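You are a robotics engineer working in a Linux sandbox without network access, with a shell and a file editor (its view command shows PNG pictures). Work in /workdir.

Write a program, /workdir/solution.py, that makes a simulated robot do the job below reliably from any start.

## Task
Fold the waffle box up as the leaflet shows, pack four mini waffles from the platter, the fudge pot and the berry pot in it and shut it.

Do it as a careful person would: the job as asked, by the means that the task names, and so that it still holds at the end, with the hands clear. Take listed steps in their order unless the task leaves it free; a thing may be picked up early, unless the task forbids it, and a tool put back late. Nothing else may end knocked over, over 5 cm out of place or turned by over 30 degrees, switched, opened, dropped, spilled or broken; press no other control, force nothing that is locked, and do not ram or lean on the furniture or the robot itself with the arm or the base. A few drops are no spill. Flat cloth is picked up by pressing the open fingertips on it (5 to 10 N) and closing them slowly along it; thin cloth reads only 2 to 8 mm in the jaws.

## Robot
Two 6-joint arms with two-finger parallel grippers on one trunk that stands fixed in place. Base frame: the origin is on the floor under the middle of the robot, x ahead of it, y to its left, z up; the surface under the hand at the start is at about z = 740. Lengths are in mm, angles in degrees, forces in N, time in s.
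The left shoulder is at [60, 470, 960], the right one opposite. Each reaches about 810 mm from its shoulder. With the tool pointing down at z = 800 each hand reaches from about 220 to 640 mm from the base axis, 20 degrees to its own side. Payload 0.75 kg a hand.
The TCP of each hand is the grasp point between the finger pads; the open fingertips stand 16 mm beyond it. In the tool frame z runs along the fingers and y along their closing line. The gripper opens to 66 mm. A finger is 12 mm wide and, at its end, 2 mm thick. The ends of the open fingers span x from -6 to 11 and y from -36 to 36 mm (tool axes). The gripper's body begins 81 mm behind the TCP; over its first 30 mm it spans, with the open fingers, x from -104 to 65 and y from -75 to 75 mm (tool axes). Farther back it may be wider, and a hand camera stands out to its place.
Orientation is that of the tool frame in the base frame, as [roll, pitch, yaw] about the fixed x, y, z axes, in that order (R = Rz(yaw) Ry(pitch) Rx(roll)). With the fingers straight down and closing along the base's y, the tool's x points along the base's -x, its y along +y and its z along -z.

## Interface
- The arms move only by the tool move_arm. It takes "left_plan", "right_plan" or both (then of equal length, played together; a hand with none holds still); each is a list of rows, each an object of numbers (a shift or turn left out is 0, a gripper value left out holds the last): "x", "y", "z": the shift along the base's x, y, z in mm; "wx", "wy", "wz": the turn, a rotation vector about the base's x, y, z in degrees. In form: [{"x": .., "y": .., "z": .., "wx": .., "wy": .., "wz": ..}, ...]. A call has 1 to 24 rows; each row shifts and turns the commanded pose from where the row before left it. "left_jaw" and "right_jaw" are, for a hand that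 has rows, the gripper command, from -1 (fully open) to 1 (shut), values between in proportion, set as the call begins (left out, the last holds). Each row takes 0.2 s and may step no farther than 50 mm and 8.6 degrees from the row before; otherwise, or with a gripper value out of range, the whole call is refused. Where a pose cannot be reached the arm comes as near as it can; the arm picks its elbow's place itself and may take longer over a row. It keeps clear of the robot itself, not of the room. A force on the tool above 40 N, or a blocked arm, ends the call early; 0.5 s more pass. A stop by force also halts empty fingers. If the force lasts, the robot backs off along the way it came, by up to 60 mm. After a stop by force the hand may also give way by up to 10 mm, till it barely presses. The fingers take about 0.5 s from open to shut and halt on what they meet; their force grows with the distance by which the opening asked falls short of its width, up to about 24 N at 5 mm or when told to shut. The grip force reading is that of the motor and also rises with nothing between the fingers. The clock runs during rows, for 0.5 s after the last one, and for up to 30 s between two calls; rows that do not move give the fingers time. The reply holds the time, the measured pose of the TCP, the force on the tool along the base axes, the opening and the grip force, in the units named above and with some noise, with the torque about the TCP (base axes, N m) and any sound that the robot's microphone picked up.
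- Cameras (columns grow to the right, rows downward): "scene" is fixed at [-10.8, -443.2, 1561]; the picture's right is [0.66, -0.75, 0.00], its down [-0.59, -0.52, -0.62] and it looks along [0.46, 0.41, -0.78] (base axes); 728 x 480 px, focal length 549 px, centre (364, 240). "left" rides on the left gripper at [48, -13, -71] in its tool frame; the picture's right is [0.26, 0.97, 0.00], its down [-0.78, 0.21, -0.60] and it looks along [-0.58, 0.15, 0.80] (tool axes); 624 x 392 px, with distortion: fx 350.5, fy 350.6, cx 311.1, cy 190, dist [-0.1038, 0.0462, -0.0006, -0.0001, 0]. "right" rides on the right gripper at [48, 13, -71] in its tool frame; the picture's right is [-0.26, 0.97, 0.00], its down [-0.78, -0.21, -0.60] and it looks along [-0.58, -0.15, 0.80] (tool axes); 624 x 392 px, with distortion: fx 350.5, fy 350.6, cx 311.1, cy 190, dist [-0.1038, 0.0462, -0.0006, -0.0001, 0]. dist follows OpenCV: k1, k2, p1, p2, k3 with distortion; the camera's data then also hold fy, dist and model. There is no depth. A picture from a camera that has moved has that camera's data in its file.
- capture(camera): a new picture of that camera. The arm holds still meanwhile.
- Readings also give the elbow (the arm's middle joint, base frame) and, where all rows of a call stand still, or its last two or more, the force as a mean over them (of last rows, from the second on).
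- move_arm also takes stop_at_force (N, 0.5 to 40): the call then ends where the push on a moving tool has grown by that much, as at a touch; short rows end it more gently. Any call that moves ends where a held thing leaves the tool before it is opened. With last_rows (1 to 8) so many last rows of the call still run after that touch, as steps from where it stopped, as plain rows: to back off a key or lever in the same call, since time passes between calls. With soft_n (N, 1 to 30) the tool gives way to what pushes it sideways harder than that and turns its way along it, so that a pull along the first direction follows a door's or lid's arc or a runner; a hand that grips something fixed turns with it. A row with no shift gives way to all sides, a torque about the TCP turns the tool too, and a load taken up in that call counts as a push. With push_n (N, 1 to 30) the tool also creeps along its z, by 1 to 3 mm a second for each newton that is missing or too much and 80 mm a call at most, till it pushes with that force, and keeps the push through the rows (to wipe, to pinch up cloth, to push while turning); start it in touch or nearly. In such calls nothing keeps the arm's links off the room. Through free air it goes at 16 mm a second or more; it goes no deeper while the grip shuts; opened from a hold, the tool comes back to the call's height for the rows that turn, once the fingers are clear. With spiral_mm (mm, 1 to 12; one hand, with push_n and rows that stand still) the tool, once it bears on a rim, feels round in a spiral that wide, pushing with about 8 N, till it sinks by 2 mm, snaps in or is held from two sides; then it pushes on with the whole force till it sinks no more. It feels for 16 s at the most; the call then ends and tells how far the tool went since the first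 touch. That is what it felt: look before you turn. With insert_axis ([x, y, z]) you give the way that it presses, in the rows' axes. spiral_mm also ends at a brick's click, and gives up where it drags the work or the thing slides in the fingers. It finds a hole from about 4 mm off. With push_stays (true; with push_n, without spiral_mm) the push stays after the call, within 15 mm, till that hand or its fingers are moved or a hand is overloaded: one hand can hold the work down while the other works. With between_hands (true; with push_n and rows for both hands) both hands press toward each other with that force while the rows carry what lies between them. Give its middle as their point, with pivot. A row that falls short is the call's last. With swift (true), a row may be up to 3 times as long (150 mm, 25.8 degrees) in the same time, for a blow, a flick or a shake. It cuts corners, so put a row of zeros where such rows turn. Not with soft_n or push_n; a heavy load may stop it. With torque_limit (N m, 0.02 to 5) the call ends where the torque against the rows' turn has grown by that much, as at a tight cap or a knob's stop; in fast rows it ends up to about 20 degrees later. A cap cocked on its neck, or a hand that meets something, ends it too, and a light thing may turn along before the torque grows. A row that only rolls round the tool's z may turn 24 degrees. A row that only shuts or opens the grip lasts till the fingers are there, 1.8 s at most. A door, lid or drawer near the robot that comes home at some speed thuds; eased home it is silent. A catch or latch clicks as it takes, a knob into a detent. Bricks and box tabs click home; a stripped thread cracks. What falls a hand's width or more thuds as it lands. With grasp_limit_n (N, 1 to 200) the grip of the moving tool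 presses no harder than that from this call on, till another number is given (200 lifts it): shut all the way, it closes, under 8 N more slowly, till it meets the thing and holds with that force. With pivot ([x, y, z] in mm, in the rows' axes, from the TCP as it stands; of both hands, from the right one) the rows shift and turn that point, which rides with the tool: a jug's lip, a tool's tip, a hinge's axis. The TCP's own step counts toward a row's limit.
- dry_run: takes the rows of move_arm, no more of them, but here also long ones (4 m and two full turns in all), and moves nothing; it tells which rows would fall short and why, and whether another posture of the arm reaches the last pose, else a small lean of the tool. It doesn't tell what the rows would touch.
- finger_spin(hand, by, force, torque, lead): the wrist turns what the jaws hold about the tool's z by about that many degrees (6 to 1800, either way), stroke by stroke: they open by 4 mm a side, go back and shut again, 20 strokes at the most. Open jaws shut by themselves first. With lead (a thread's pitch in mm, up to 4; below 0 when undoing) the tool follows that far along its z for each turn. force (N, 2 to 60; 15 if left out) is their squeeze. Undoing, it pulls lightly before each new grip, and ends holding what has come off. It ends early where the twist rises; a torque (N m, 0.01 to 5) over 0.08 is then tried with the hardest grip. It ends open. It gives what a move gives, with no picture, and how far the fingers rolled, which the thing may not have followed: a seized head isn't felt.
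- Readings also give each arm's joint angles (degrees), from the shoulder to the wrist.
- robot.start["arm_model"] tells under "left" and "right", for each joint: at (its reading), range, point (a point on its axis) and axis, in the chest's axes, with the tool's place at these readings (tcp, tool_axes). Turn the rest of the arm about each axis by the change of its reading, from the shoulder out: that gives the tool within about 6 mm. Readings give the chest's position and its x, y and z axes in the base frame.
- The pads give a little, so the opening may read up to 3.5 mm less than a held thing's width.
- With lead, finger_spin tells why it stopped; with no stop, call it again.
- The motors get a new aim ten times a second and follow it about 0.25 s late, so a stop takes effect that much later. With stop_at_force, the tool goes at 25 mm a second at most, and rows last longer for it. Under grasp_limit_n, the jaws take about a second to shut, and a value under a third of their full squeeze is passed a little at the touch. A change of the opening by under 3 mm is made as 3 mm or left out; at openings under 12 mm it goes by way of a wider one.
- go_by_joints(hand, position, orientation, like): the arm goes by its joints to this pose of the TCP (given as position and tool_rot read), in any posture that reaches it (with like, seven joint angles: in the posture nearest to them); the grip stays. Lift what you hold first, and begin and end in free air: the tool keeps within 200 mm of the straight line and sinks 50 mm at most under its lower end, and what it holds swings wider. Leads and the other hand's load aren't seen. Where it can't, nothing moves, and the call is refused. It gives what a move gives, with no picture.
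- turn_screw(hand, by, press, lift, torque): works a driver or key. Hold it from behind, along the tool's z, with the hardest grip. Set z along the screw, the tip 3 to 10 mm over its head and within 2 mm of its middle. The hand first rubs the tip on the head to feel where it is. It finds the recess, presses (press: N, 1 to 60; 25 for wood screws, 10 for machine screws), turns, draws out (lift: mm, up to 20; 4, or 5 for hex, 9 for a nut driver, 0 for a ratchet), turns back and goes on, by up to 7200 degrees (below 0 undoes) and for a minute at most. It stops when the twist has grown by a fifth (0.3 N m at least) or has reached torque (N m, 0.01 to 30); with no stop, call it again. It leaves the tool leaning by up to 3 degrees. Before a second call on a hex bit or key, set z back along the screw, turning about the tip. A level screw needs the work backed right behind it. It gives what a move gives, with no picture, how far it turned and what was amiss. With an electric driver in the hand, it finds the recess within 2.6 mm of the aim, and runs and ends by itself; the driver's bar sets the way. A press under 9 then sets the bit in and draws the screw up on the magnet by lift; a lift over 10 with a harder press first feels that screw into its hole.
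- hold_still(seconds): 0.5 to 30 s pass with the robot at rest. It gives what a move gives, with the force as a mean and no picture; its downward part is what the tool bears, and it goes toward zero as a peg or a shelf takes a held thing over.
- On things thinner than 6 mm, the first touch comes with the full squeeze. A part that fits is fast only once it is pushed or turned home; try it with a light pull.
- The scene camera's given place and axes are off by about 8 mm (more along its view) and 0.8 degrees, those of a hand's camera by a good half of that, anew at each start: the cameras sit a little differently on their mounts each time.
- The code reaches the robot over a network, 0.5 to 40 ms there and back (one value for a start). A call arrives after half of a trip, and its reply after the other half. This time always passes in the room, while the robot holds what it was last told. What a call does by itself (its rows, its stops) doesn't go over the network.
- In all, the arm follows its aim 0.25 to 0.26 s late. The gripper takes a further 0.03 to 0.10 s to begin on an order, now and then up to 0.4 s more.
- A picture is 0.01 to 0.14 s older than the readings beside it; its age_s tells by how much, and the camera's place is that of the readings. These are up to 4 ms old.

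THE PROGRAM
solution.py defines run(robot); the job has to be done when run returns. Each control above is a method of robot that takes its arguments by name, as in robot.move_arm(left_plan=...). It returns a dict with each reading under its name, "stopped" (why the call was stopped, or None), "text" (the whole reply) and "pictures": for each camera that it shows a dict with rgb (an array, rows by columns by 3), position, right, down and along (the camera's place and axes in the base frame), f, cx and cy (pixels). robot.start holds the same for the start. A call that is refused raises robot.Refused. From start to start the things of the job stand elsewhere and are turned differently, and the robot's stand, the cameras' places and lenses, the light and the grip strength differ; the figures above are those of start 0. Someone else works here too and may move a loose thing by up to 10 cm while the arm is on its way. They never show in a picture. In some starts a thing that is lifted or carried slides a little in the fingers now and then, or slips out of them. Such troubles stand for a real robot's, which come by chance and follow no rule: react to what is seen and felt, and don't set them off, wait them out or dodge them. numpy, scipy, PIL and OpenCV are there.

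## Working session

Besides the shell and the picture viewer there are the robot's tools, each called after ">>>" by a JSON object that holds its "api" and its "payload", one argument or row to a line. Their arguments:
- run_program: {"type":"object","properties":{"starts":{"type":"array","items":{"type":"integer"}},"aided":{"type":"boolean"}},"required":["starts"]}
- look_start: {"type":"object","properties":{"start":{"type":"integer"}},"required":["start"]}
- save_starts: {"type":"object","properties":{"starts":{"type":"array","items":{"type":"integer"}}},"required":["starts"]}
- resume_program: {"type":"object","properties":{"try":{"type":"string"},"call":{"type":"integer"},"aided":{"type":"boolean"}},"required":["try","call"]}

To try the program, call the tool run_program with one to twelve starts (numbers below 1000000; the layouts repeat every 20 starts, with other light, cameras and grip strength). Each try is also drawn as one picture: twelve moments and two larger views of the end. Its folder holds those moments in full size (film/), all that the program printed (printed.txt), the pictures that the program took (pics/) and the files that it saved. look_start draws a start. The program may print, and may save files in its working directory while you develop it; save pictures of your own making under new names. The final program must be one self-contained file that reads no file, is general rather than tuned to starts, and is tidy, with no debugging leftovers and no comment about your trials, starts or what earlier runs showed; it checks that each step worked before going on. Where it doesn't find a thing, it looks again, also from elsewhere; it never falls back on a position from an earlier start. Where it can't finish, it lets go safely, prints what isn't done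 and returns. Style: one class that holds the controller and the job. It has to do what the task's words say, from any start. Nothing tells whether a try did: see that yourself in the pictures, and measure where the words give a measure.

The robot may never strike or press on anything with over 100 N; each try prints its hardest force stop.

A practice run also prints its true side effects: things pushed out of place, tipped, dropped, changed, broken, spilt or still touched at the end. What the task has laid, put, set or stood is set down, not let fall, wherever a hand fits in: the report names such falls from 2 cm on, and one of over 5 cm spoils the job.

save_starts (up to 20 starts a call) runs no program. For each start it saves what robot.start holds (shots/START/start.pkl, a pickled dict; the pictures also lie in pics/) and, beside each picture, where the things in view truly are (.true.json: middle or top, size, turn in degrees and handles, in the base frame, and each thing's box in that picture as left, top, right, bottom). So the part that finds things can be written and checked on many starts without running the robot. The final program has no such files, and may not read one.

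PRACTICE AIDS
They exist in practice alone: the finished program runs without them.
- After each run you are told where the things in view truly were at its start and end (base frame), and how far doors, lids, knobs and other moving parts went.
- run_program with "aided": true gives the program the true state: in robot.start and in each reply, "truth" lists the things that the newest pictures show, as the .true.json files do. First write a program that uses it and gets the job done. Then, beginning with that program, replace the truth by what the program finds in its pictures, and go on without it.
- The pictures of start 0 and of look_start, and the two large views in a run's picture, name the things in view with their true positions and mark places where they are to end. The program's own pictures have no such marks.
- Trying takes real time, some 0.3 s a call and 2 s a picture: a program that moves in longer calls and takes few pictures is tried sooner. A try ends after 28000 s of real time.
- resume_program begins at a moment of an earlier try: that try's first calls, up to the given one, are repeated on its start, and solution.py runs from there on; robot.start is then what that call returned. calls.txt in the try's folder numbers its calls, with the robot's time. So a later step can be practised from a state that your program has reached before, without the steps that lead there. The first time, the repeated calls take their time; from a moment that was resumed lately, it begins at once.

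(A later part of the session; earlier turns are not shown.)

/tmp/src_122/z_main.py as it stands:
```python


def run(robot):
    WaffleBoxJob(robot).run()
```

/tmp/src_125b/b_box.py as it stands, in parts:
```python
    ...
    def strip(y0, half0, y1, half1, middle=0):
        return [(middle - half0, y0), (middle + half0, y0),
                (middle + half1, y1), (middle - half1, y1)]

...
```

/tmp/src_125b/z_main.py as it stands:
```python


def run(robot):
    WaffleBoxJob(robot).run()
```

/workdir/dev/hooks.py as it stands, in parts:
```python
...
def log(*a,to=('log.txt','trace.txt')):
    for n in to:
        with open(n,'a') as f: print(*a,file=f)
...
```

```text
truly, at the end (base frame, mm): waffle box middle [362.0, -32.0, 741.0], turned 3.0 degrees; mini waffle middle [411.0, 5.0, 753.0], turned -87.0 degrees; waffle box inside top [362.0, -30.0, 743.0], turned 3.0 degrees; mini waffle middle [340.0, -103.0, 769.0], turned 84.0 degrees; mini waffle middle [309.0, 0.0, 753.0], turned -87.0 degrees; mini waffle middle [416.0, -63.0, 753.0], turned -86.0 degrees; fudge pot middle [571.0, -261.0, 764.0], turned -86.0 degrees; berry pot middle [563.0, -345.0, 764.0], turned -106.0 degrees; waffle box lid flap middle [346.0, 254.0, 897.0], turned to 60.7 degrees (shut 90.0, open 0.0); waffle box lid middle [350.0, 181.0, 824.0], turned to -0.9 degrees (shut 90.0, open 0.0); waffle box left lid wing middle [264.0, 168.0, 842.0], turned to 90.3 degrees (shut 90.0, open 0.0); waffle box right lid wing middle [438.0, 177.0, 842.0], turned to 90.3 degrees (shut 90.0, open 0.0); platter middle [480.0, -295.0, 744.0], turned -95.0 degrees; waffle box wall top middle [367.0, -125.0, 793.0], turned to 89.3 degrees (shut 90.0, open 0.0); waffle box front wall middle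 [367.0, -129.0, 767.0], turned to 89.4 degrees (shut 90.0, open 0.0); waffle box inner wall middle [367.0, -121.0, 767.0], turned to 89.8 degrees (shut 90.0, open 0.0)
truly, parts that move: waffle box left front ear turns from 90 (shut) to 0 (open) degrees: -0 at the start, -18.5 to 146.6 on the way, 89.6 at the end; waffle box left side turns from 90 (shut) to 0 (open) degrees: 0 at the start, 0 to 144.2 on the way, 90.2 at the end; waffle box front wall turns from 90 (shut) to 0 (open) degrees: -0 at the start, -0.2 to 90.7 on the way, 89.4 at the end; waffle box wall top turns from 90 (shut) to 0 (open) degrees: -0 at the start, -0 to 98.5 on the way, 89.3 at the end; waffle box inner wall turns from 90 (shut) to 0 (open) degrees: 0 at the start, -1.3 to 100.5 on the way, 89.8 at the end; waffle box left back ear turns from 90 (shut) to 0 (open) degrees: 0 at the start, -18.8 to 146.9 on the way, 87.7 at the end; waffle box back wall turns from 90 (shut) to 0 (open) degrees: -0 at the start, -1.1 to 37.1 on the way, 35.9 at the end; waffle box left lid wing turns from 90 (shut) to 0 (open) degrees: 0 at the start, -2 to 150.9 on the way, 90.3 at the end
While trying to pack a waffle: the waffle is not in the jaws.
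While trying to pack a waffle: no waffle is to be seen.
While trying to pack a waffle: no waffle is to be seen.
While trying to pack a waffle: no waffle is to be seen.
While trying to pack a waffle: no waffle is to be seen.
While trying to pack a waffle: no waffle is to be seen.
While trying to pack a waffle: no waffle is to be seen.
GAVE UP 16 pack a waffle

start 136: the program ran to its end; ended at 1894 s after 1132 calls; force stops 1, the hardest at 40 N; side effects: wx pot was dropped, not set down; fudge pot was let fall 8 cm into its place; picture: runs/126_start136/film.png
truly, at the start (base frame, mm): waffle box middle [414.0, 75.0, 741.0], turned -21.0 degrees; mini waffle middle [528.0, -243.0, 758.0], turned -101.0 degrees; waffle box inside top [415.0, 76.0, 743.0], turned -21.0 degrees; mini waffle middle [443.0, -230.0, 758.0], turned -97.0 degrees; mini waffle middle [431.0, -313.0, 758.0], turned -102.0 degrees; mini waffle middle [516.0, -326.0, 758.0], turned -96.0 degrees; fudge pot middle [613.0, -256.0, 764.0], turned -90.0 degrees; berry pot middle [601.0, -339.0, 764.0], turned -110.0 degrees; waffle box front wall middle [370.0, -39.0, 741.0], turned to -0.0 degrees (shut 90.0, open 0.0); waffle box left side middle [305.0, 117.0, 741.0], turned to 0.0 degrees (shut 90.0, open 0.0); waffle box wall top middle [359.0, -66.0, 741.0], turned to -0.0 degrees (shut 90.0, open 0.0); waffle box inner wall middle [349.0, -93.0, 741.0], turned to 0.0 degrees (shut 90.0, open 0.0); platter middle [521.0, -285.0, 744.0], turned -99.0 degrees; waffle box right front ear middle [479.0, -82.0, 741.0], turned to -0.0 degrees (shut 90.0, open 0.0); waffle box left back ear middle [350.0, 231.0, 741.0], turned to 0.0 degrees (shut 90.0, open 0.0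); waffle box right side middle [523.0, 32.0, 741.0], turned to 0.0 degrees (shut 90.0, open 0.0)
truly, at the end (base frame, mm): waffle box middle [366.0, -30.0, 741.0], turned 3.0 degrees; mini waffle middle [417.0, 6.0, 753.0], turned -86.0 degrees; waffle box inside top [366.0, -28.0, 743.0], turned 3.0 degrees; mini waffle middle [313.0, 0.0, 753.0], turned -86.0 degrees; mini waffle middle [422.0, -60.0, 753.0], turned -86.0 degrees; mini waffle middle [317.0, -67.0, 753.0], turned -176.0 degrees; fudge pot middle [494.0, -153.0, 756.0], turned -93.0 degrees; berry pot middle [374.0, -63.0, 759.0], turned -117.0 degrees; waffle box lid flap middle [349.0, 254.0, 899.0], turned to 61.0 degrees (shut 90.0, open 0.0); waffle box lid middle [354.0, 182.0, 825.0], turned to -1.0 degrees (shut 90.0, open 0.0); waffle box left lid wing middle [267.0, 168.0, 843.0], turned to 89.5 degrees (shut 90.0, open 0.0); waffle box right lid wing middle [441.0, 178.0, 843.0], turned to 89.5 degrees (shut 90.0, open 0.0); platter middle [521.0, -285.0, 744.0], turned -99.0 degrees; waffle box wall top middle [371.0, -123.0, 793.0], turned to 89.3 degrees (shut 90.0, open 0.0); waffle box front wall middle [372.0, -127.0, 767.0], turned to 89.4 degrees (shut 90.0, open 0.0); waffle box inner wall middle [371.0, -120.0, 767.0], turned to 89.9 degrees (shut 90.0, open 0.0)
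truly, parts that move: waffle box front wall turns from 90 (shut) to 0 (open) degrees: -0 at the start, -0.2 to 90.6 on the way, 89.4 at the end; waffle box left side turns from 90 (shut) to 0 (open) degrees: 0 at the start, 0 to 143.8 on the way, 90.4 at the end; waffle box wall top turns from 90 (shut) to 0 (open) degrees: -0 at the start, -0 to 98.4 on the way, 89.3 at the end; waffle box inner wall turns from 90 (shut) to 0 (open) degrees: 0 at the start, -1.2 to 100.5 on the way, 89.9 at the end; waffle box right front ear turns from 90 (shut) to 0 (open) degrees: -0 at the start, -19 to 146 on the way, 89.6 at the end; waffle box left back ear turns from 90 (shut) to 0 (open) degrees: 0 at the start, -17.7 to 146.5 on the way, 87.4 at the end; waffle box right side turns from 90 (shut) to 0 (open) degrees: 0 at the start, 0 to 144.4 on the way, 89.8 at the end; waffle box left lid wing turns from 90 (shut) to 0 (open) degrees: 0 at the start, -1.1 to 149.6 on the way, 89.5 at the end
While trying to roll the inner wall over: stopped in row 1 (right hand): the force on the tool passed its limit at 40 N (the readings are from after the stop); the commanded pose is now the measured one.
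While trying to pack a waffle: the waffle is no longer where it was.
While trying to pack a waffle: the waffle is not in the jaws.
While trying to pack a pot: the pot is not in the jaws.
While trying to pack a pot: no pot is to be seen.
While trying to pack a pot: no pot is to be seen.
While trying to pack a pot: no pot is to be seen.
While trying to pack a pot: no pot is to be seen.
While trying to pack a pot: no pot is to be seen.
While trying to pack a pot: no pot is to be seen.
GAVE UP 18 pack a pot

start 137: the program ran to its end; ended at 1692 s after 930 calls; force stops 0; side effects: wx waffle was dropped, not set down; mini waffle was let fall 6 cm into its place; picture: runs/126_start137/film.png
truly, at the start (base frame, mm): waffle box middle [410.0, 70.0, 741.0], turned 1.0 degrees; mini waffle middle [436.0, -335.0, 758.0], turned -104.0 degrees; waffle box inside top [410.0, 72.0, 743.0], turned 1.0 degrees; mini waffle middle [379.0, -229.0, 758.0], turned -105.0 degrees; mini waffle middle [461.0, -254.0, 758.0], turned -109.0 degrees; mini waffle middle [354.0, -309.0, 758.0], turned -110.0 degrees; fudge pot middle [543.0, -280.0, 764.0], turned -98.0 degrees; berry pot middle [518.0, -360.0, 764.0], turned -118.0 degrees; waffle box left side middle [293.0, 68.0, 741.0], turned to 0.0 degrees (shut 90.0, open 0.0); waffle box left front ear middle [295.0, -55.0, 741.0], turned to -0.0 degrees (shut 90.0, open 0.0); waffle box front wall middle [412.0, -52.0, 741.0], turned to -0.0 degrees (shut 90.0, open 0.0); platter middle [448.0, -294.0, 744.0], turned -107.0 degrees; waffle box wall top middle [413.0, -81.0, 741.0], turned to -0.0 degrees (shut 90.0, open 0.0); waffle box inner wall middle [413.0, -110.0, 741.0], turned to 0.0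 degrees (shut 90.0, open 0.0); waffle box left back ear middle [291.0, 189.0, 741.0], turned to 0.0 degrees (shut 90.0, open 0.0); waffle box back wall middle [407.0, 192.0, 741.0], turned to -0.0 degrees (shut 90.0, open 0.0)
truly, at the end (base frame, mm): waffle box middle [365.0, -28.0, 741.0], turned 4.0 degrees; mini waffle middle [416.0, 11.0, 753.0], turned -86.0 degrees; waffle box inside top [365.0, -27.0, 743.0], turned 4.0 degrees; mini waffle middle [368.0, -99.0, 769.0], turned 91.0 degrees; mini waffle middle [310.0, 4.0, 753.0], turned -176.0 degrees; mini waffle middle [420.0, -56.0, 753.0], turned -86.0 degrees; fudge pot middle [543.0, -280.0, 764.0], turned -98.0 degrees; berry pot middle [518.0, -360.0, 764.0], turned -118.0 degrees; waffle box lid flap middle [347.0, 258.0, 896.0], turned to 60.7 degrees (shut 90.0, open 0.0); waffle box lid middle [352.0, 185.0, 823.0], turned to -1.0 degrees (shut 90.0, open 0.0); waffle box left lid wing middle [265.0, 170.0, 842.0], turned to 89.4 degrees (shut 90.0, open 0.0); waffle box right lid wing middle [439.0, 182.0, 842.0], turned to 90.2 degrees (shut 90.0, open 0.0); platter middle [448.0, -294.0, 744.0], turned -107.0 degrees; waffle box wall top middle [371.0, -122.0, 793.0], turned to 85.7 degrees (shut 90.0, open 0.0); waffle box front wall middle [372.0, -125.0, 767.0], turned to 89.5 degrees (shut 90.0, open 0.0); waffle box inner wall middle [371.0, -118.0, 768.0], turned to 93.5 degrees (shut 90.0, open 0.0)
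truly, parts that move: waffle box left side turns from 90 (shut) to 0 (open) degrees: 0 at the start, 0 to 144 on the way, 90.3 at the end; waffle box left front ear turns from 90 (shut) to 0 (open) degrees: -0 at the start, -18 to 146.5 on the way, 89.6 at the end; waffle box front wall turns from 90 (shut) to 0 (open) degrees: -0 at the start, -0.2 to 90.7 on the way, 89.5 at the end; waffle box wall top turns from 90 (shut) to 0 (open) degrees: -0 at the start, -0 to 98.7 on the way, 85.7 at the end; waffle box inner wall turns from 90 (shut) to 0 (open) degrees: 0 at the start, -1.2 to 109.6 on the way, 93.5 at the end; waffle box left back ear turns from 90 (shut) to 0 (open) degrees: 0 at the start, -18.3 to 147 on the way, 87.7 at the end; waffle box back wall turns from 90 (shut) to 0 (open) degrees: -0 at the start, -1 to 35.7 on the way, 35.6 at the end; waffle box lid flap turns from 90 (shut) to 0 (open) degrees: 0 at the start, -26.1 to 103.4 on the way, 60.7 at the end
While trying to pack a waffle: the waffle is no longer where it was.
While trying to pack a waffle: the waffle is not in the jaws.
While trying to pack a waffle: no waffle is to be seen.
While trying to pack a waffle: no waffle is to be seen.
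While trying to pack a waffle: no waffle is to be seen.
While trying to pack a waffle: no waffle is to be seen.
While trying to pack a waffle: no waffle is to be seen.
While trying to pack a waffle: no waffle is to be seen.
GAVE UP 16 pack a waffle

start 138: the program ran to its end; ended at 1683 s after 970 calls; force stops 0; side effects: wx pot was dropped, not set down; wx waffle was dropped, not set down; mini waffle was let fall 8 cm into its place; berry pot was let fall 7 cm into its place; picture: runs/126_start138/film.png
truly, at the start (base frame, mm): waffle box middle [483.0, 41.0, 741.0], turned -2.0 degrees; mini waffle middle [468.0, -339.0, 758.0], turned -79.0 degrees; waffle box inside top [483.0, 43.0, 743.0], turned -2.0 degrees; mini waffle middle [455.0, -256.0, 758.0], turned -84.0 degrees; mini waffle middle [370.0, -268.0, 758.0], turned -80.0 degrees; mini waffle middle [383.0, -351.0, 758.0], turned -85.0 degrees; fudge pot middle [541.0, -243.0, 764.0], turned -73.0 degrees; berry pot middle [553.0, -326.0, 764.0], turned -93.0 degrees; waffle box left side middle [366.0, 45.0, 741.0], turned to 0.0 degrees (shut 90.0, open 0.0); waffle box left front ear middle [362.0, -78.0, 741.0], turned to -0.0 degrees (shut 90.0, open 0.0); waffle box left back ear middle [369.0, 166.0, 741.0], turned to 0.0 degrees (shut 90.0, open 0.0); waffle box front wall middle [479.0, -81.0, 741.0], turned to -0.0 degrees (shut 90.0, open 0.0); waffle box wall top middle [479.0, -110.0, 741.0], turned to -0.0 degrees (shut 90.0, open 0.0); waffle box inner wall middle [478.0, -138.0, 741.0], turned to 0.0 degrees (shut 90.0, open 0.0); platter middle [461.0, -297.0, 744.0], turned -82.0 degrees; waffle box back wall middle [486.0, 163.0, 741.0], turned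 to -0.0 degrees (shut 90.0, open 0.0)
truly, at the end (base frame, mm): waffle box middle [371.0, -28.0, 741.0], turned 4.0 degrees; mini waffle middle [422.0, 10.0, 753.0], turned -87.0 degrees; waffle box inside top [371.0, -26.0, 743.0], turned 4.0 degrees; mini waffle middle [316.0, 4.0, 753.0], turned -87.0 degrees; mini waffle middle [429.0, -81.0, 753.0], turned -86.0 degrees; mini waffle middle [311.0, -63.0, 753.0], turned -84.0 degrees; fudge pot middle [373.0, 6.0, 759.0], turned -78.0 degrees; berry pot middle [370.0, -72.0, 764.0], turned -20.0 degrees; waffle box lid flap middle [353.0, 255.0, 900.0], turned to 60.6 degrees (shut 90.0, open 0.0); waffle box lid middle [357.0, 183.0, 826.0], turned to -0.8 degrees (shut 90.0, open 0.0); waffle box left lid wing middle [271.0, 169.0, 844.0], turned to 90.0 degrees (shut 90.0, open 0.0); waffle box right lid wing middle [444.0, 180.0, 844.0], turned to 90.6 degrees (shut 90.0, open 0.0); platter middle [461.0, -297.0, 744.0], turned -82.0 degrees; waffle box wall top middle [377.0, -121.0, 793.0], turned to 88.1 degrees (shut 90.0, open 0.0); waffle box front wall middle [377.0, -125.0, 767.0], turned to 89.4 degrees (shut 90.0, open 0.0); waffle box inner wall middle [376.0, -118.0, 768.0], turned to 91.1 degrees (shut 90.0, open 0.0)
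truly, parts that move: waffle box left side turns from 90 (shut) to 0 (open) degrees: 0 at the start, 0 to 144 on the way, 90.3 at the end; waffle box left front ear turns from 90 (shut) to 0 (open) degrees: -0 at the start, -17.8 to 145.8 on the way, 89.6 at the end; waffle box left back ear turns from 90 (shut) to 0 (open) degrees: 0 at the start, -18.1 to 146.8 on the way, 87.6 at the end; waffle box front wall turns from 90 (shut) to 0 (open) degrees: -0 at the start, -0.2 to 90.6 on the way, 89.4 at the end; waffle box wall top turns from 90 (shut) to 0 (open) degrees: -0 at the start, -0 to 97.9 on the way, 88.1 at the end; waffle box inner wall turns from 90 (shut) to 0 (open) degrees: 0 at the start, -1.3 to 108.4 on the way, 91.1 at the end; waffle box back wall turns from 90 (shut) to 0 (open) degrees: -0 at the start, -1 to 36.7 on the way, 36.7 at the end; waffle box left lid wing turns from 90 (shut) to 0 (open) degrees: 0 at the start, 0 to 150.5 on the way, 90 at the end
While trying to pack a waffle: the waffle is not in the jaws.
While trying to pack a pot: the pot is not in the jaws.
While trying to pack a pot: no pot is to be seen.
While trying to pack a pot: no pot is to be seen.
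While trying to pack a pot: no pot is to be seen.
While trying to pack a pot: no pot is to be seen.
While trying to pack a pot: no pot is to be seen.
GAVE UP 18 pack a pot

start 139: the program ran to its end; ended at 1677 s after 972 calls; force stops 0; side effects: wx pot was dropped, not set down; wx waffle was dropped, not set down; mini waffle was let fall 7 cm into its place; fudge pot was let fall 5 cm into its place; picture: runs/126_start139/film.png
truly, at the start (base frame, mm): waffle box middle [451.0, 22.0, 741.0], turned -5.0 degrees; mini waffle middle [465.0, -320.0, 758.0], turned -80.0 degrees; waffle box inside top [451.0, 23.0, 743.0], turned -5.0 degrees; mini waffle middle [379.0, -331.0, 758.0], turned -86.0 degrees; mini waffle middle [455.0, -237.0, 758.0], turned -85.0 degrees; mini waffle middle [369.0, -247.0, 758.0], turned -81.0 degrees; fudge pot middle [540.0, -227.0, 764.0], turned -74.0 degrees; berry pot middle [550.0, -310.0, 764.0], turned -94.0 degrees; waffle box left side middle [334.0, 31.0, 741.0], turned to 0.0 degrees (shut 90.0, open 0.0); waffle box left front ear middle [325.0, -91.0, 741.0], turned to -0.0 degrees (shut 90.0, open 0.0); waffle box front wall middle [441.0, -100.0, 741.0], turned to -0.0 degrees (shut 90.0, open 0.0); waffle box left back ear middle [344.0, 153.0, 741.0], turned to 0.0 degrees (shut 90.0, open 0.0); waffle box wall top middle [439.0, -129.0, 741.0], turned to -0.0 degrees (shut 90.0, open 0.0); waffle box inner wall middle [437.0, -157.0, 741.0], turned to 0.0 degrees (shut 90.0, open 0.0); platter middle [459.0, -279.0, 744.0], turned -83.0 degrees; waffle box back wall middle [461.0, 144.0, 741.0], turned to -0.0 degrees (shut 90.0, open 0.0)
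truly, at the end (base frame, mm): waffle box middle [375.0, -30.0, 741.0], turned 3.0 degrees; mini waffle middle [426.0, 8.0, 753.0], turned -87.0 degrees; waffle box inside top [375.0, -29.0, 743.0], turned 3.0 degrees; mini waffle middle [334.0, -69.0, 753.0], turned -87.0 degrees; mini waffle middle [322.0, 3.0, 753.0], turned -87.0 degrees; mini waffle middle [428.0, -59.0, 753.0], turned -87.0 degrees; fudge pot middle [473.0, -144.0, 761.0], turned -56.0 degrees; berry pot middle [375.0, 6.0, 759.0], turned -101.0 degrees; waffle box lid flap middle [361.0, 255.0, 897.0], turned to 60.8 degrees (shut 90.0, open 0.0); waffle box lid middle [365.0, 183.0, 824.0], turned to -1.0 degrees (shut 90.0, open 0.0); waffle box left lid wing middle [278.0, 170.0, 842.0], turned to 90.2 degrees (shut 90.0, open 0.0); waffle box right lid wing middle [452.0, 178.0, 842.0], turned to 89.1 degrees (shut 90.0, open 0.0); platter middle [459.0, -279.0, 744.0], turned -83.0 degrees; waffle box wall top middle [380.0, -124.0, 793.0], turned to 87.1 degrees (shut 90.0, open 0.0); waffle box front wall middle [380.0, -127.0, 767.0], turned to 89.5 degrees (shut 90.0, open 0.0); waffle box back wall middle [369.0, 87.0, 757.0], turned to 35.8 degrees (shut 90.0, open 0.0)
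truly, parts that move: waffle box left side turns from 90 (shut) to 0 (open) degrees: 0 at the start, 0 to 144.5 on the way, 90.1 at the end; waffle box left front ear turns from 90 (shut) to 0 (open) degrees: -0 at the start, -19.3 to 146.4 on the way, 89.6 at the end; waffle box front wall turns from 90 (shut) to 0 (open) degrees: -0 at the start, -0.3 to 90.7 on the way, 89.5 at the end; waffle box left back ear turns from 90 (shut) to 0 (open) degrees: 0 at the start, -19.7 to 146.7 on the way, 87.5 at the end; waffle box wall top turns from 90 (shut) to 0 (open) degrees: -0 at the start, -0 to 98.1 on the way, 87.1 at the end; waffle box inner wall turns from 90 (shut) to 0 (open) degrees: 0 at the start, -1.3 to 108.9 on the way, 92.1 at the end; waffle box back wall turns from 90 (shut) to 0 (open) degrees: -0 at the start, -0.7 to 36 on the way, 35.8 at the end; waffle box left lid wing turns from 90 (shut) to 0 (open) degrees: 0 at the start, -0.8 to 150.8 on the way, 90.2 at the end
While trying to pack a waffle: a finger meets something beside the waffle.
While trying to pack a waffle: the waffle is not in the jaws.
While trying to pack a waffle: the waffle is no longer where it was.
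While trying to pack a waffle: the waffle is no longer where it was.
While trying to pack a pot: the pot is not in the jaws.
While trying to pack a pot: the box has no room left for a pot.
While trying to pack a pot: the box has no room left for a pot.
While trying to pack a pot: the box has no room left for a pot.
While trying to pack a pot: the box has no room left for a pot.
While trying to pack a pot: the box has no room left for a pot.
While trying to pack a pot: the box has no room left for a pot.
GAVE UP 18 pack a pot

start 140: the program ran to its end; ended at 1737 s after 995 calls; force stops 0; side effects: wx pot was dropped, not set down; wx waffle was dropped, not set down; mini waffle was let fall 7 cm into its place; berry pot was let fall 6 cm into its place; picture: runs/126_start140/film.png
truly, at the start (base frame, mm): waffle box middle [478.0, 57.0, 741.0], turned 1.0 degrees; mini waffle middle [482.0, -252.0, 758.0], turned -79.0 degrees; waffle box inside top [478.0, 59.0, 743.0], turned 1.0 degrees; mini waffle middle [417.0, -353.0, 758.0], turned -80.0 degrees; mini waffle middle [501.0, -334.0, 758.0], turned -74.0 degrees; mini waffle middle [398.0, -272.0, 758.0], turned -75.0 degrees; fudge pot middle [566.0, -233.0, 764.0], turned -68.0 degrees; berry pot middle [585.0, -315.0, 764.0], turned -88.0 degrees; platter middle [490.0, -293.0, 744.0], turned -77.0 degrees; waffle box left side middle [361.0, 55.0, 741.0], turned to 0.0 degrees (shut 90.0, open 0.0); waffle box left front ear middle [363.0, -67.0, 741.0], turned to -0.0 degrees (shut 90.0, open 0.0); waffle box left back ear middle [359.0, 177.0, 741.0], turned to 0.0 degrees (shut 90.0, open 0.0); waffle box front wall middle [480.0, -65.0, 741.0], turned to -0.0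 degrees (shut 90.0, open 0.0); waffle box wall top middle [480.0, -94.0, 741.0], turned to -0.0 degrees (shut 90.0, open 0.0); waffle box inner wall middle [481.0, -123.0, 741.0], turned to 0.0 degrees (shut 90.0, open 0.0); waffle box back wall middle [476.0, 179.0, 741.0], turned to -0.0 degrees (shut 90.0, open 0.0)
truly, at the end (base frame, mm): waffle box middle [369.0, -28.0, 741.0], turned 3.0 degrees; mini waffle middle [421.0, 10.0, 753.0], turned -86.0 degrees; waffle box inside top [369.0, -26.0, 743.0], turned 3.0 degrees; mini waffle middle [315.0, 2.0, 753.0], turned -86.0 degrees; mini waffle middle [432.0, -53.0, 753.0], turned 94.0 degrees; mini waffle middle [317.0, -65.0, 753.0], turned -86.0 degrees; fudge pot middle [373.0, -62.0, 759.0], turned -74.0 degrees; berry pot middle [433.0, -32.0, 779.0], turned -64.0 degrees; waffle box lid flap middle [352.0, 255.0, 899.0], turned to 60.6 degrees (shut 90.0, open 0.0); waffle box lid middle [356.0, 184.0, 825.0], turned to -0.8 degrees (shut 90.0, open 0.0); waffle box left lid wing middle [270.0, 170.0, 844.0], turned to 89.8 degrees (shut 90.0, open 0.0); waffle box right lid wing middle [444.0, 180.0, 844.0], turned to 89.1 degrees (shut 90.0, open 0.0); platter middle [490.0, -293.0, 744.0], turned -77.0 degrees; waffle box wall top middle [374.0, -122.0, 793.0], turned to 88.0 degrees (shut 90.0, open 0.0); waffle box front wall middle [375.0, -125.0, 767.0], turned to 89.4 degrees (shut 90.0, open 0.0); waffle box back wall middle [362.0, 89.0, 757.0], turned to 36.5 degrees (shut 90.0, open 0.0)
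truly, parts that move: waffle box left side turns from 90 (shut) to 0 (open) degrees: 0 at the start, 0 to 144.2 on the way, 89.9 at the end; waffle box left front ear turns from 90 (shut) to 0 (open) degrees: -0 at the start, -18.5 to 145.8 on the way, 89.6 at the end; waffle box left back ear turns from 90 (shut) to 0 (open) degrees: 0 at the start, -18.9 to 146 on the way, 87.1 at the end; waffle box front wall turns from 90 (shut) to 0 (open) degrees: -0 at the start, -0.2 to 90.6 on the way, 89.4 at the end; waffle box wall top turns from 90 (shut) to 0 (open) degrees: -0 at the start, -0 to 98.1 on the way, 88 at the end; waffle box inner wall turns from 90 (shut) to 0 (open) degrees: 0 at the start, -1.3 to 109.5 on the way, 91.2 at the end; waffle box back wall turns from 90 (shut) to 0 (open) degrees: -0 at the start, -1.1 to 36.7 on the way, 36.5 at the end; waffle box left lid wing turns from 90 (shut) to 0 (open) degrees: 0 at the start, -1.2 to 150.3 on the way, 89.8 at the end
While trying to pack a waffle: the waffle is not in the jaws.
While trying to pack a pot: the pot is not in the jaws.
While trying to pack a pot: no waffle is to be seen.
While trying to pack a pot: no waffle is to be seen.
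While trying to pack a pot: no waffle is to be seen.
While trying to pack a pot: no waffle is to be seen.
While trying to pack a pot: no waffle is to be seen.
GAVE UP 18 pack a pot

start 141: the program ran to its end; ended at 1697 s after 981 calls; force stops 0; side effects: wx waffle was dropped, not set down; mini waffle was let fall 6 cm into its place; picture: runs/126_start141/film.png
truly, at the start (base frame, mm): waffle box middle [486.0, 53.0, 741.0], turned -7.0 degrees; mini waffle middle [416.0, -368.0, 758.0], turned -79.0 degrees; waffle box inside top [486.0, 55.0, 743.0], turned -7.0 degrees; mini waffle middle [479.0, -266.0, 758.0], turned -78.0 degrees; mini waffle middle [499.0, -348.0, 758.0], turned -73.0 degrees; mini waffle middle [395.0, -287.0, 758.0], turned -74.0 degrees; fudge pot middle [562.0, -245.0, 764.0], turned -67.0 degrees; berry pot middle [582.0, -327.0, 764.0], turned -87.0 degrees; waffle box left side middle [369.0, 66.0, 741.0], turned to 0.0 degrees (shut 90.0, open 0.0); waffle box left front ear middle [355.0, -55.0, 741.0], turned to -0.0 degrees (shut 90.0, open 0.0); waffle box front wall middle [472.0, -69.0, 741.0], turned to -0.0 degrees (shut 90.0, open 0.0); waffle box left back ear middle [383.0, 187.0, 741.0], turned to 0.0 degrees (shut 90.0, open 0.0); waffle box wall top middle [468.0, -97.0, 741.0], turned to -0.0 degrees (shut 90.0, open 0.0); waffle box inner wall middle [465.0, -126.0, 741.0], turned to 0.0 degrees (shut 90.0, open 0.0); waffle box back wall middle [500.0, 174.0, 741.0], turned to -0.0 degrees (shut 90.0, open 0.0); waffle box right side middle [602.0, 39.0, 741.0], turned to 0.0 degrees (shut 90.0, open 0.0)
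truly, at the end (base frame, mm): waffle box inside top [374.0, -29.0, 743.0], turned 4.0 degrees; waffle box wall top middle [380.0, -124.0, 793.0], turned to 86.3 degrees (shut 90.0, open 0.0); waffle box back wall middle [367.0, 67.0, 767.0], turned to 87.6 degrees (shut 90.0, open 0.0); waffle box front wall middle [381.0, -127.0, 767.0], turned to 89.5 degrees (shut 90.0, open 0.0); waffle box inner wall middle [380.0, -120.0, 768.0], turned to 92.9 degrees (shut 90.0, open 0.0); platter middle [488.0, -307.0, 744.0], turned -76.0 degrees; waffle box lid middle [374.0, -23.0, 789.0], turned to 94.4 degrees (shut 90.0, open 0.0); waffle box left lid wing middle [287.0, -32.0, 769.0], turned to 89.1 degrees (shut 90.0, open 0.0); waffle box right lid wing middle [461.0, -20.0, 769.0], turned to 89.8 degrees (shut 90.0, open 0.0); waffle box left side middle [283.0, -36.0, 767.0], turned to 90.6 degrees (shut 90.0, open 0.0); waffle box right side middle [465.0, -24.0, 767.0], turned to 89.7 degrees (shut 90.0, open 0.0); waffle box leaflet middle [797.0, 85.0, 873.0], turned -85.0 degrees
truly, parts that move: waffle box left side turns from 90 (shut) to 0 (open) degrees: 0 at the start, 0 to 144.8 on the way, 90.6 at the end; waffle box left front ear turns from 90 (shut) to 0 (open) degrees: -0 at the start, -19.9 to 147 on the way, 89.6 at the end; waffle box front wall turns from 90 (shut) to 0 (open) degrees: -0 at the start, -0.2 to 90.4 on the way, 89.5 at the end; waffle box left back ear turns from 90 (shut) to 0 (open) degrees: 0 at the start, -20.3 to 147 on the way, 90.1 at the end; waffle box wall top turns from 90 (shut) to 0 (open) degrees: -0 at the start, -0 to 97.3 on the way, 86.3 at the end; waffle box inner wall turns from 90 (shut) to 0 (open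) degrees: 0 at the start, -1.3 to 109.3 on the way, 92.9 at the end; waffle box back wall turns from 90 (shut) to 0 (open) degrees: -0 at the start, -0.8 to 90.5 on the way, 87.6 at the end; waffle box right side turns from 90 (shut) to 0 (open) degrees: 0 at the start, 0 to 144.8 on the way, 89.7 at the end
While trying to pack a waffle: the waffle is no longer where it was.
While trying to pack a waffle: the waffle is not in the jaws.
While trying to pack a waffle: the waffle is no longer where it was.
While trying to pack a waffle: the waffle is no longer where it was.
While trying to pack a pot: the pot is not in the jaws.
done
```

```bash
cd /workdir; for d in runs/126_start*; do echo "--- $d"; python3 - $d <<'E'
import sys,re
L=open(sys.argv[1]+'/log.txt').read().splitlines()
for i,l in enumerate(L):
    if 'STAGED' in l:
        print(l.strip()[7:])
        k=0
        for j in range(i+1,len(L)):
            m=L[j]
            if m.startswith('== ') or 'STAGED' in m: break
            if 'in box' in m and k<1: k+=1; print('   ',m.strip()[:110]); print('   ',L[j+1].strip()[:150])
            if 'pick' in m and 'ERR' not in m: print('   ',m.strip()[:70])
            if 'ERR' in m and 'not in the jaws' not in m:
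                e=re.sub(r'\S+:\d+ ','',m)[:50]+' '+' '.join(re.findall(r'(\w+:\d+)',m)[-4:-2])
                if e!=globals().get('last'): print('   ',e)
                last=e
E
done; grep -B12 -A8 "STOP.*40 N" runs/126_start136/trace.txt | cut -c1-160
```

```text
--- runs/126_start130
DROP waffle at [  46.6 -127. ] slot [ 52. -32.]
    in box w(52 36|1) w(-50 37|-1)
    true m(53 35 13|0 0) m(-49 35 13|0 0) m(58 -123 10|0 0) m(53 -246 18|-12 0) f(137 -261 24|-1 0) b(123 -343 24|-21 0)
    #651 pick w(50 -244|-12) az -10 h 8.0 45.1
DROP pot at [  42.4 -103.5] slot [  0. -32.]
    in box w(53 -32|-1) w(52 35|0) w(-49 36|-1) w(-53 -33|-1)
    true m(53 34 13|0 0) m(-50 35 13|0 0) m(-53 -34 13|0 0) m(54 -32 13|0 0) f(46 -168 16|7 180) b(124 -343 24|-21 0)
    #811 pick p(119 -342|7) az 10 h 8.0 42.4
--- runs/126_start131
DROP waffle at [-36.  -32.2] slot [-52.  36.]
    in box w(53 36|1) w(-38 -32|-3)
    true m(54 34 13|1 0) m(-38 -33 13|-3 0) m(52 -301 18|-8 0) m(68 -219 18|-13 0) f(153 -235 24|-2 0) b(137 -317 24|-22 0)
    #616 pick w(-36 -31|-2) az 0 h 3.0 45.4
DROP pot at [ 22.9 -80.2] slot [  0. -32.]
    in box w(54 -32|1) w(-55 36|1) w(-61 -28|-6) w(55 36|2) p(3 36|-3)
    true m(54 35 13|1 0) m(-54 35 13|-0 0) m(53 -33 13|1 0) m(-62 -29 13|-5 0) f(4 35 19|-9 0) b(-9 -40 19|-11 180)
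    ERR no pot is to be seen pack:1694 take:1658
--- runs/126_start132
DROP waffle at [-41.1 -52.1] slot [-52. -32.]
    in box w(55 39|1) w(50 -30|1) w(-41 -52|-0) w(-50 39|1)
    true m(55 37 13|1 0) m(-49 38 13|1 0) m(51 -31 13|1 0) m(-41 -52 13|-1 0) f(130 -228 24|-0 0) b(117 -310 24|-20 0)
DROP pot at [23.1 -7.6] slot [ 2. 36.]
    in box w(51 -31|2) w(55 37|1) w(-41 -54|-2) w(-52 38|-1)
    true m(55 37 13|1 0) m(-51 38 13|-1 0) m(51 -31 13|1 0) m(-41 -54 13|-2 0) f(-8 -2 24|-8 80) b(116 -310 24|-20 0)
    ERR the pot is no longer where it was pick_up:1956 pick_up:1599
    #781 pick p(92 -254|7) az 10 h 8.0 42.0
    ERR the pot meets something in the box pack:1695 staged:2008
    #863 pick p(92 -252|7) az 10 h 8.0 41.2
    #950 pick p(94 -251|7) az 10 h 8.0 42.2
--- runs/126_start133
DROP waffle at [ 50.  -82.2] slot [ 52. -32.]
    in box w(54 37|1) w(-52 37|1)
    true m(53 37 13|1 0) m(-52 36 13|1 0) m(53 -62 29|-3 90) m(75 -227 18|-23 0) f(155 -258 24|-12 0) b(125 -337 24|-32 0)
    #640 pick w(72 -227|-23) az -22 h 8.0 45.1
    ERR the waffle meets something in the box pack:1695 staged:2008
    #719 pick w(73 -227|-23) az -27 h 8.0 43.0
    #798 pick w(73 -228|-23) az -18 h 8.0 44.9
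    #878 pick w(72 -229|-23) az -18 h 8.0 45.1
    #959 pick w(73 -229|-23) az -22 h 8.0 45.1
--- runs/126_start134
DROP waffle at [-16.7 -83.1] slot [-52. -32.]
    in box w(52 36|0) w(55 -31|0) w(-51 36|0)
    true m(50 34 13|-1 0) m(-52 35 13|-1 0) m(53 -32 13|-1 0) m(-17 -65 29|-11 90) f(212 -215 24|17 0) b(225 -298 24|-3 0)
    ERR no waffle is to be seen pack:1694 take:1658
--- runs/126_start135
DROP waffle at [-28.3 -87. ] slot [-52.  36.]
    in box w(51 35|0)
    true m(51 34 13|-1 0) m(-26 -69 29|-9 90) m(109 -228 18|-11 0) f(194 -242 24|0 0) b(181 -325 24|-20 0) m(96 -312 18|-6 0)
    #599 pick w(110 -227|-11) az 0 h 8.0 45.3
--- runs/126_start136
DROP waffle at [  48.6 -127.8] slot [-52. -32.]
    in box w(54 -32|1) w(53 34|2) w(-51 35|1)
    true m(53 33 13|1 0) m(-51 33 13|1 0) m(54 -33 13|1 0) m(52 -131 10|-6 0) f(234 -239 24|-3 0) b(218 -321 24|-23 0)
    #804 pick w(50 -129|-7) az 82 h 0.0 45.8
DROP pot at [ 126.6 -115.1] slot [ 0. 36.]
    in box w(54 -33|1) w(54 34|1) w(-51 -33|1) w(-51 35|1)
    true m(53 33 13|1 0) m(-51 33 13|1 0) m(54 -33 13|1 0) m(-51 -34 13|1 0) f(121 -130 16|-6 0) b(218 -321 24|-23 0)
    #903 pick p(212 -322|7) az 10 h 8.0 42.0
--- runs/126_start137
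DROP waffle at [  9.2 -88. ] slot [-52.  36.]
    in box w(53 37|0)
    true m(53 36 13|0 0) m(13 -70 29|-19 90) m(14 -228 18|-20 0) m(-29 -280 18|-24 0) f(161 -263 24|-12 0) b(131 -341 24|-32 0)
    #626 pick w(-31 -278|-24) az 70 h 8.0 45.4
--- runs/126_start138
DROP waffle at [ 53.9 -54.1] slot [ 52. -32.]
    in box w(53 36|0) w(54 -55|0) w(-54 39|0)
    true m(53 35 13|-1 0) m(-53 35 13|-1 0) m(55 -57 13|0 0) m(77 -316 18|7 0) f(156 -225 24|13 0) b(163 -309 24|-7 0)
DROP pot at [ 28.  -77.3] slot [  2. -32.]
    in box w(55 -56|-1) w(-61 -29|3) w(-54 38|-0) w(55 36|1) p(4 35|-3)
    true m(53 35 13|-0 0) m(-53 35 13|-0 0) m(55 -56 13|1 0) m(-62 -31 13|3 0) f(4 34 19|9 0) b(-4 -44 24|-23 80)
    ERR no pot is to be seen pack:1694 take:1658
--- runs/126_start139
DROP waffle at [-43.4 -36.1] slot [-52.  36.]
    in box w(52 37|1) w(-43 -35|1)
    true m(52 35 13|-0 0) m(-44 -37 13|-0 0) m(68 -211 18|2 0) f(153 -206 24|13 0) b(159 -289 24|-7 0) m(73 -294 18|7 0)
    ERR the waffle is no longer where it was pick_up:1956 pick_up:1602
DROP pot at [  93.9 -110.7] slot [ 0. 36.]
    in box w(51 -31|-1) w(52 37|1) w(-43 -36|-0) w(-51 37|-0)
    true m(53 35 13|-0 0) m(-43 -37 13|-0 0) m(-51 36 13|-0 0) m(51 -32 13|-0 0) f(92 -119 21|31 80) b(159 -289 24|-7 0)
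    #861 pick p(158 -287|7) az 10 h 8.0 40.2
--- runs/126_start140
DROP waffle at [ 61.1 -71. ] slot [ 52. -32.]
    in box w(55 36|0) w(62 -27|0) w(-52 35|0)
    true m(55 36 13|-1 0) m(-51 34 13|0 0) m(62 -29 13|0 180) m(113 -314 18|12 0) f(183 -217 24|18 0) b(197 -300 24|-2 0)
DROP pot at [ 31.1 -14.1] slot [ 2. 36.]
    in box w(-54 -32|0) w(55 37|0) w(-52 36|1) p(2 -33|-4)
    true m(54 34 13|0 0) m(-52 34 13|0 0) m(61 -29 13|0 180) m(-54 -33 13|0 0) f(2 -34 19|12 0) b(64 -8 39|22 180)
    ERR no waffle is to be seen pack:1694 take:1658
--- runs/126_start141
DROP waffle at [-51.9  35.5] slot [-52.  36.]
    in box w(50 36|2) w(-55 35|0)
    true m(51 35 13|1 0) m(-55 33 13|0 0) m(106 -326 18|13 0) m(91 -243 18|8 0) f(175 -227 24|19 0) b(190 -310 24|-1 0)
    ERR the waffle is no longer where it was pick_up:1956 pick_up:1599
DROP pot at [  71.9 -134.8] slot [  4. -32.]
    in box w(54 -32|0) w(-47 -31|0) w(51 35|1) w(-55 35|-1) p(1 36|-4)
    true m(51 35 13|1 0) m(-55 34 13|0 0) m(54 -32 13|0 0) m(-47 -31 13|0 0) f(1 36 19|14 0) b(74 -124 16|-4 0)
    #912 pick p(72 -124|-9) az 85 h 0.0 42.5
    #327 roll_inner_wall:1375 r -1.8,-71.3,14.0 -1.7,-99.0,14.1 g 27.7 1 F -1,0,-2 lag 2,-1,-1
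  #328 STOP stopped in row 3 (right hand): the held thing left the tool; the commanded pose 
    #330 roll_inner_wall:1377 r 1.0,-72.7,9.6 1.0,-98.9,9.6 g 26.2 3 F -1,-2,5 lag -1,-0,0
    #331 roll_inner_wall:1378 r 1.2,-81.6,11.0 1.2,-98.5,10.8 g 16.9 20 F 2,7,-3 lag -1,-3,-1
    #332 roll_inner_wall:1380 r 1.5,-89.8,10.9 g 8.4 21 F -4,-7,4 lag -1,1,-1
    #333 roll_inner_wall:1384 r 1.5,-89.6,10.9 g 8.8 13 F -4,-7,3 lag -1,1,-1
  #334 HEARD click, click
    #334 roll_inner_wall:1384 r 1.5,-89.5,10.7 g 8.8 8 F -3,-7,4 lag -1,1,-1
    #335 roll_inner_wall:1384 r 1.5,-89.3,10.7 g 9.0 5 F -2,-4,6 lag -2,1,-1
    #336 roll_inner_wall:1384 r 1.7,-89.2,10.4 1.7,-98.4,10.5 g 9.2 2 F -2,-4,4 lag -2,1,-0
    #337 roll_inner_wall:1384 r 1.8,-89.2,10.3 1.8,-98.4,10.4 g 9.2 3 F -1,-3,3 lag -2,1,-0
    #338 roll_inner_wall:1385 r 0.8,-89.4,3.3 0.8,-98.9,3.3 g 9.5 4 F 0,1,5 lag -1,1,5
  #339 STOP stopped in row 1 (right hand): the force on the tool passed its limit at 40 N (t
    #341 roll_inner_wall:1386 r 1.0,-84.4,3.0 1.0,-113.0,3.5 g 28.6 0 F -1,-3,1 lag -0,0,-0
ERR roll_inner_wall:1386 move:934 follow:927 play:1932 play:907 carry_on:862 stopped in row 1 (right hand): the force on the tool passed its limit at 40 N (the 
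    #342 <lambda>:1800 r 1.1,-84.3,3.1 1.1,-112.9,3.6 g 28.6 0 F -1,-3,0 lag -0,0,-0
    #343 <lambda>:1801 r 1.3,-76.9,3.8 1.3,-119.6,4.7 g 42.7 0 F -1,-3,-1 lag -0,-0,-1
    #344 <lambda>:1802 r 2.0,-76.3,71.5 2.1,-119.0,72.4 g 42.7 0 F 1,1,-3 lag -1,0,1
    #345 <lambda>:1803 r 1.0,-75.5,197.9 1.3,-118.2,198.9 g 42.7 0 F 1,2,-2 lag 0,-0,2
    #346 park:974 r 19.0,-420.9,230.7 44.3,-481.5,230.7 g 65.6 0 F 4,1,0 lag -1,0,-1
    #347 <lambda>:1800 l -33.7,51.2,6.1 32.3,50.8,5.8 g 66.0 0 F 0,0,0 lag -0,0,-1
```

```bash
cd /workdir && wc -l src/*.py && cat dev/extra.py && cat dev/build.py
```

```text
  152 src/a_base.py
  289 src/b_box.py
  180 src/c_goods.py
  144 src/d_poses.py
  307 src/e_ctl.py
  407 src/f_fold.py
  308 src/g_pack.py
   77 src/h_run.py
    4 src/z_main.py
 1868 total
EXTRA={}
def staged(self,slot,plain=Dev.put_in_box):
    if not hasattr(self,'drops'):
        rng=np.random.default_rng(self.no); self.puts=0
        self.drops={int(rng.integers(1,5)):rng.uniform(0,1),int(rng.integers(5,7)):rng.uniform(0,1)}
    n=len(self.packed)+1
    if n in self.drops and self.from_walls(self.load.frame)>0:
        part=self.drops.pop(n); a=self.load.frame; b=self.box+turn(self.box[2]*Z)@slot
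        ya=self.in_box_frame(a)[1]; y=-135+part*(slot[1]+135); mid=a+(b-a)*(y-ya)/(slot[1]-ya)
        self.move(RIGHT,holding_pose(self.load,CARRIED),frame=mid,speed=20)
        self.move(RIGHT,holding_pose(self.load,CARRIED),frame=b,speed=20,gap=OPEN,rows=3)
        log('  STAGED DROP',self.load.kind.name,'at',self.in_box_frame(mid),'slot',slot[:2])
    plain(self,slot)
Dev.put_in_box=staged
"""build.py final | dev [LAST] [RUN STAGE]..."""
import sys,glob,pickle
a=sys.argv[1:]
src=''.join(open(f).read() for f in sorted(glob.glob('/workdir/src/[a-h]_*.py')))
if a[0]=='final': src+=open('/workdir/src/z_main.py').read()
else:
    res={int(r.split('start')[1]):(r,int(m) if m.isdigit() else m) for r,m in zip(a[2::2],a[3::2])}
    src+=f'RESUMES={res!r}; LAST={int(a[1]) if len(a)>1 else 99}\n'+open('/workdir/dev/hooks.py').read()
    src+=open('/workdir/dev/extra.py').read()
    if any(isinstance(m,str) for r,m in res.values()): src+=open('/workdir/dev/trial.py').read()
    for r,m in res.values(): print('resume',r,'call',pickle.load(open(f'/workdir/runs/{r}/mark{m}.pkl','rb'))[2])
compile(src,'solution.py','exec'); open('/workdir/solution.py','w').write(src); print(src.count('\n'),'lines')
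```

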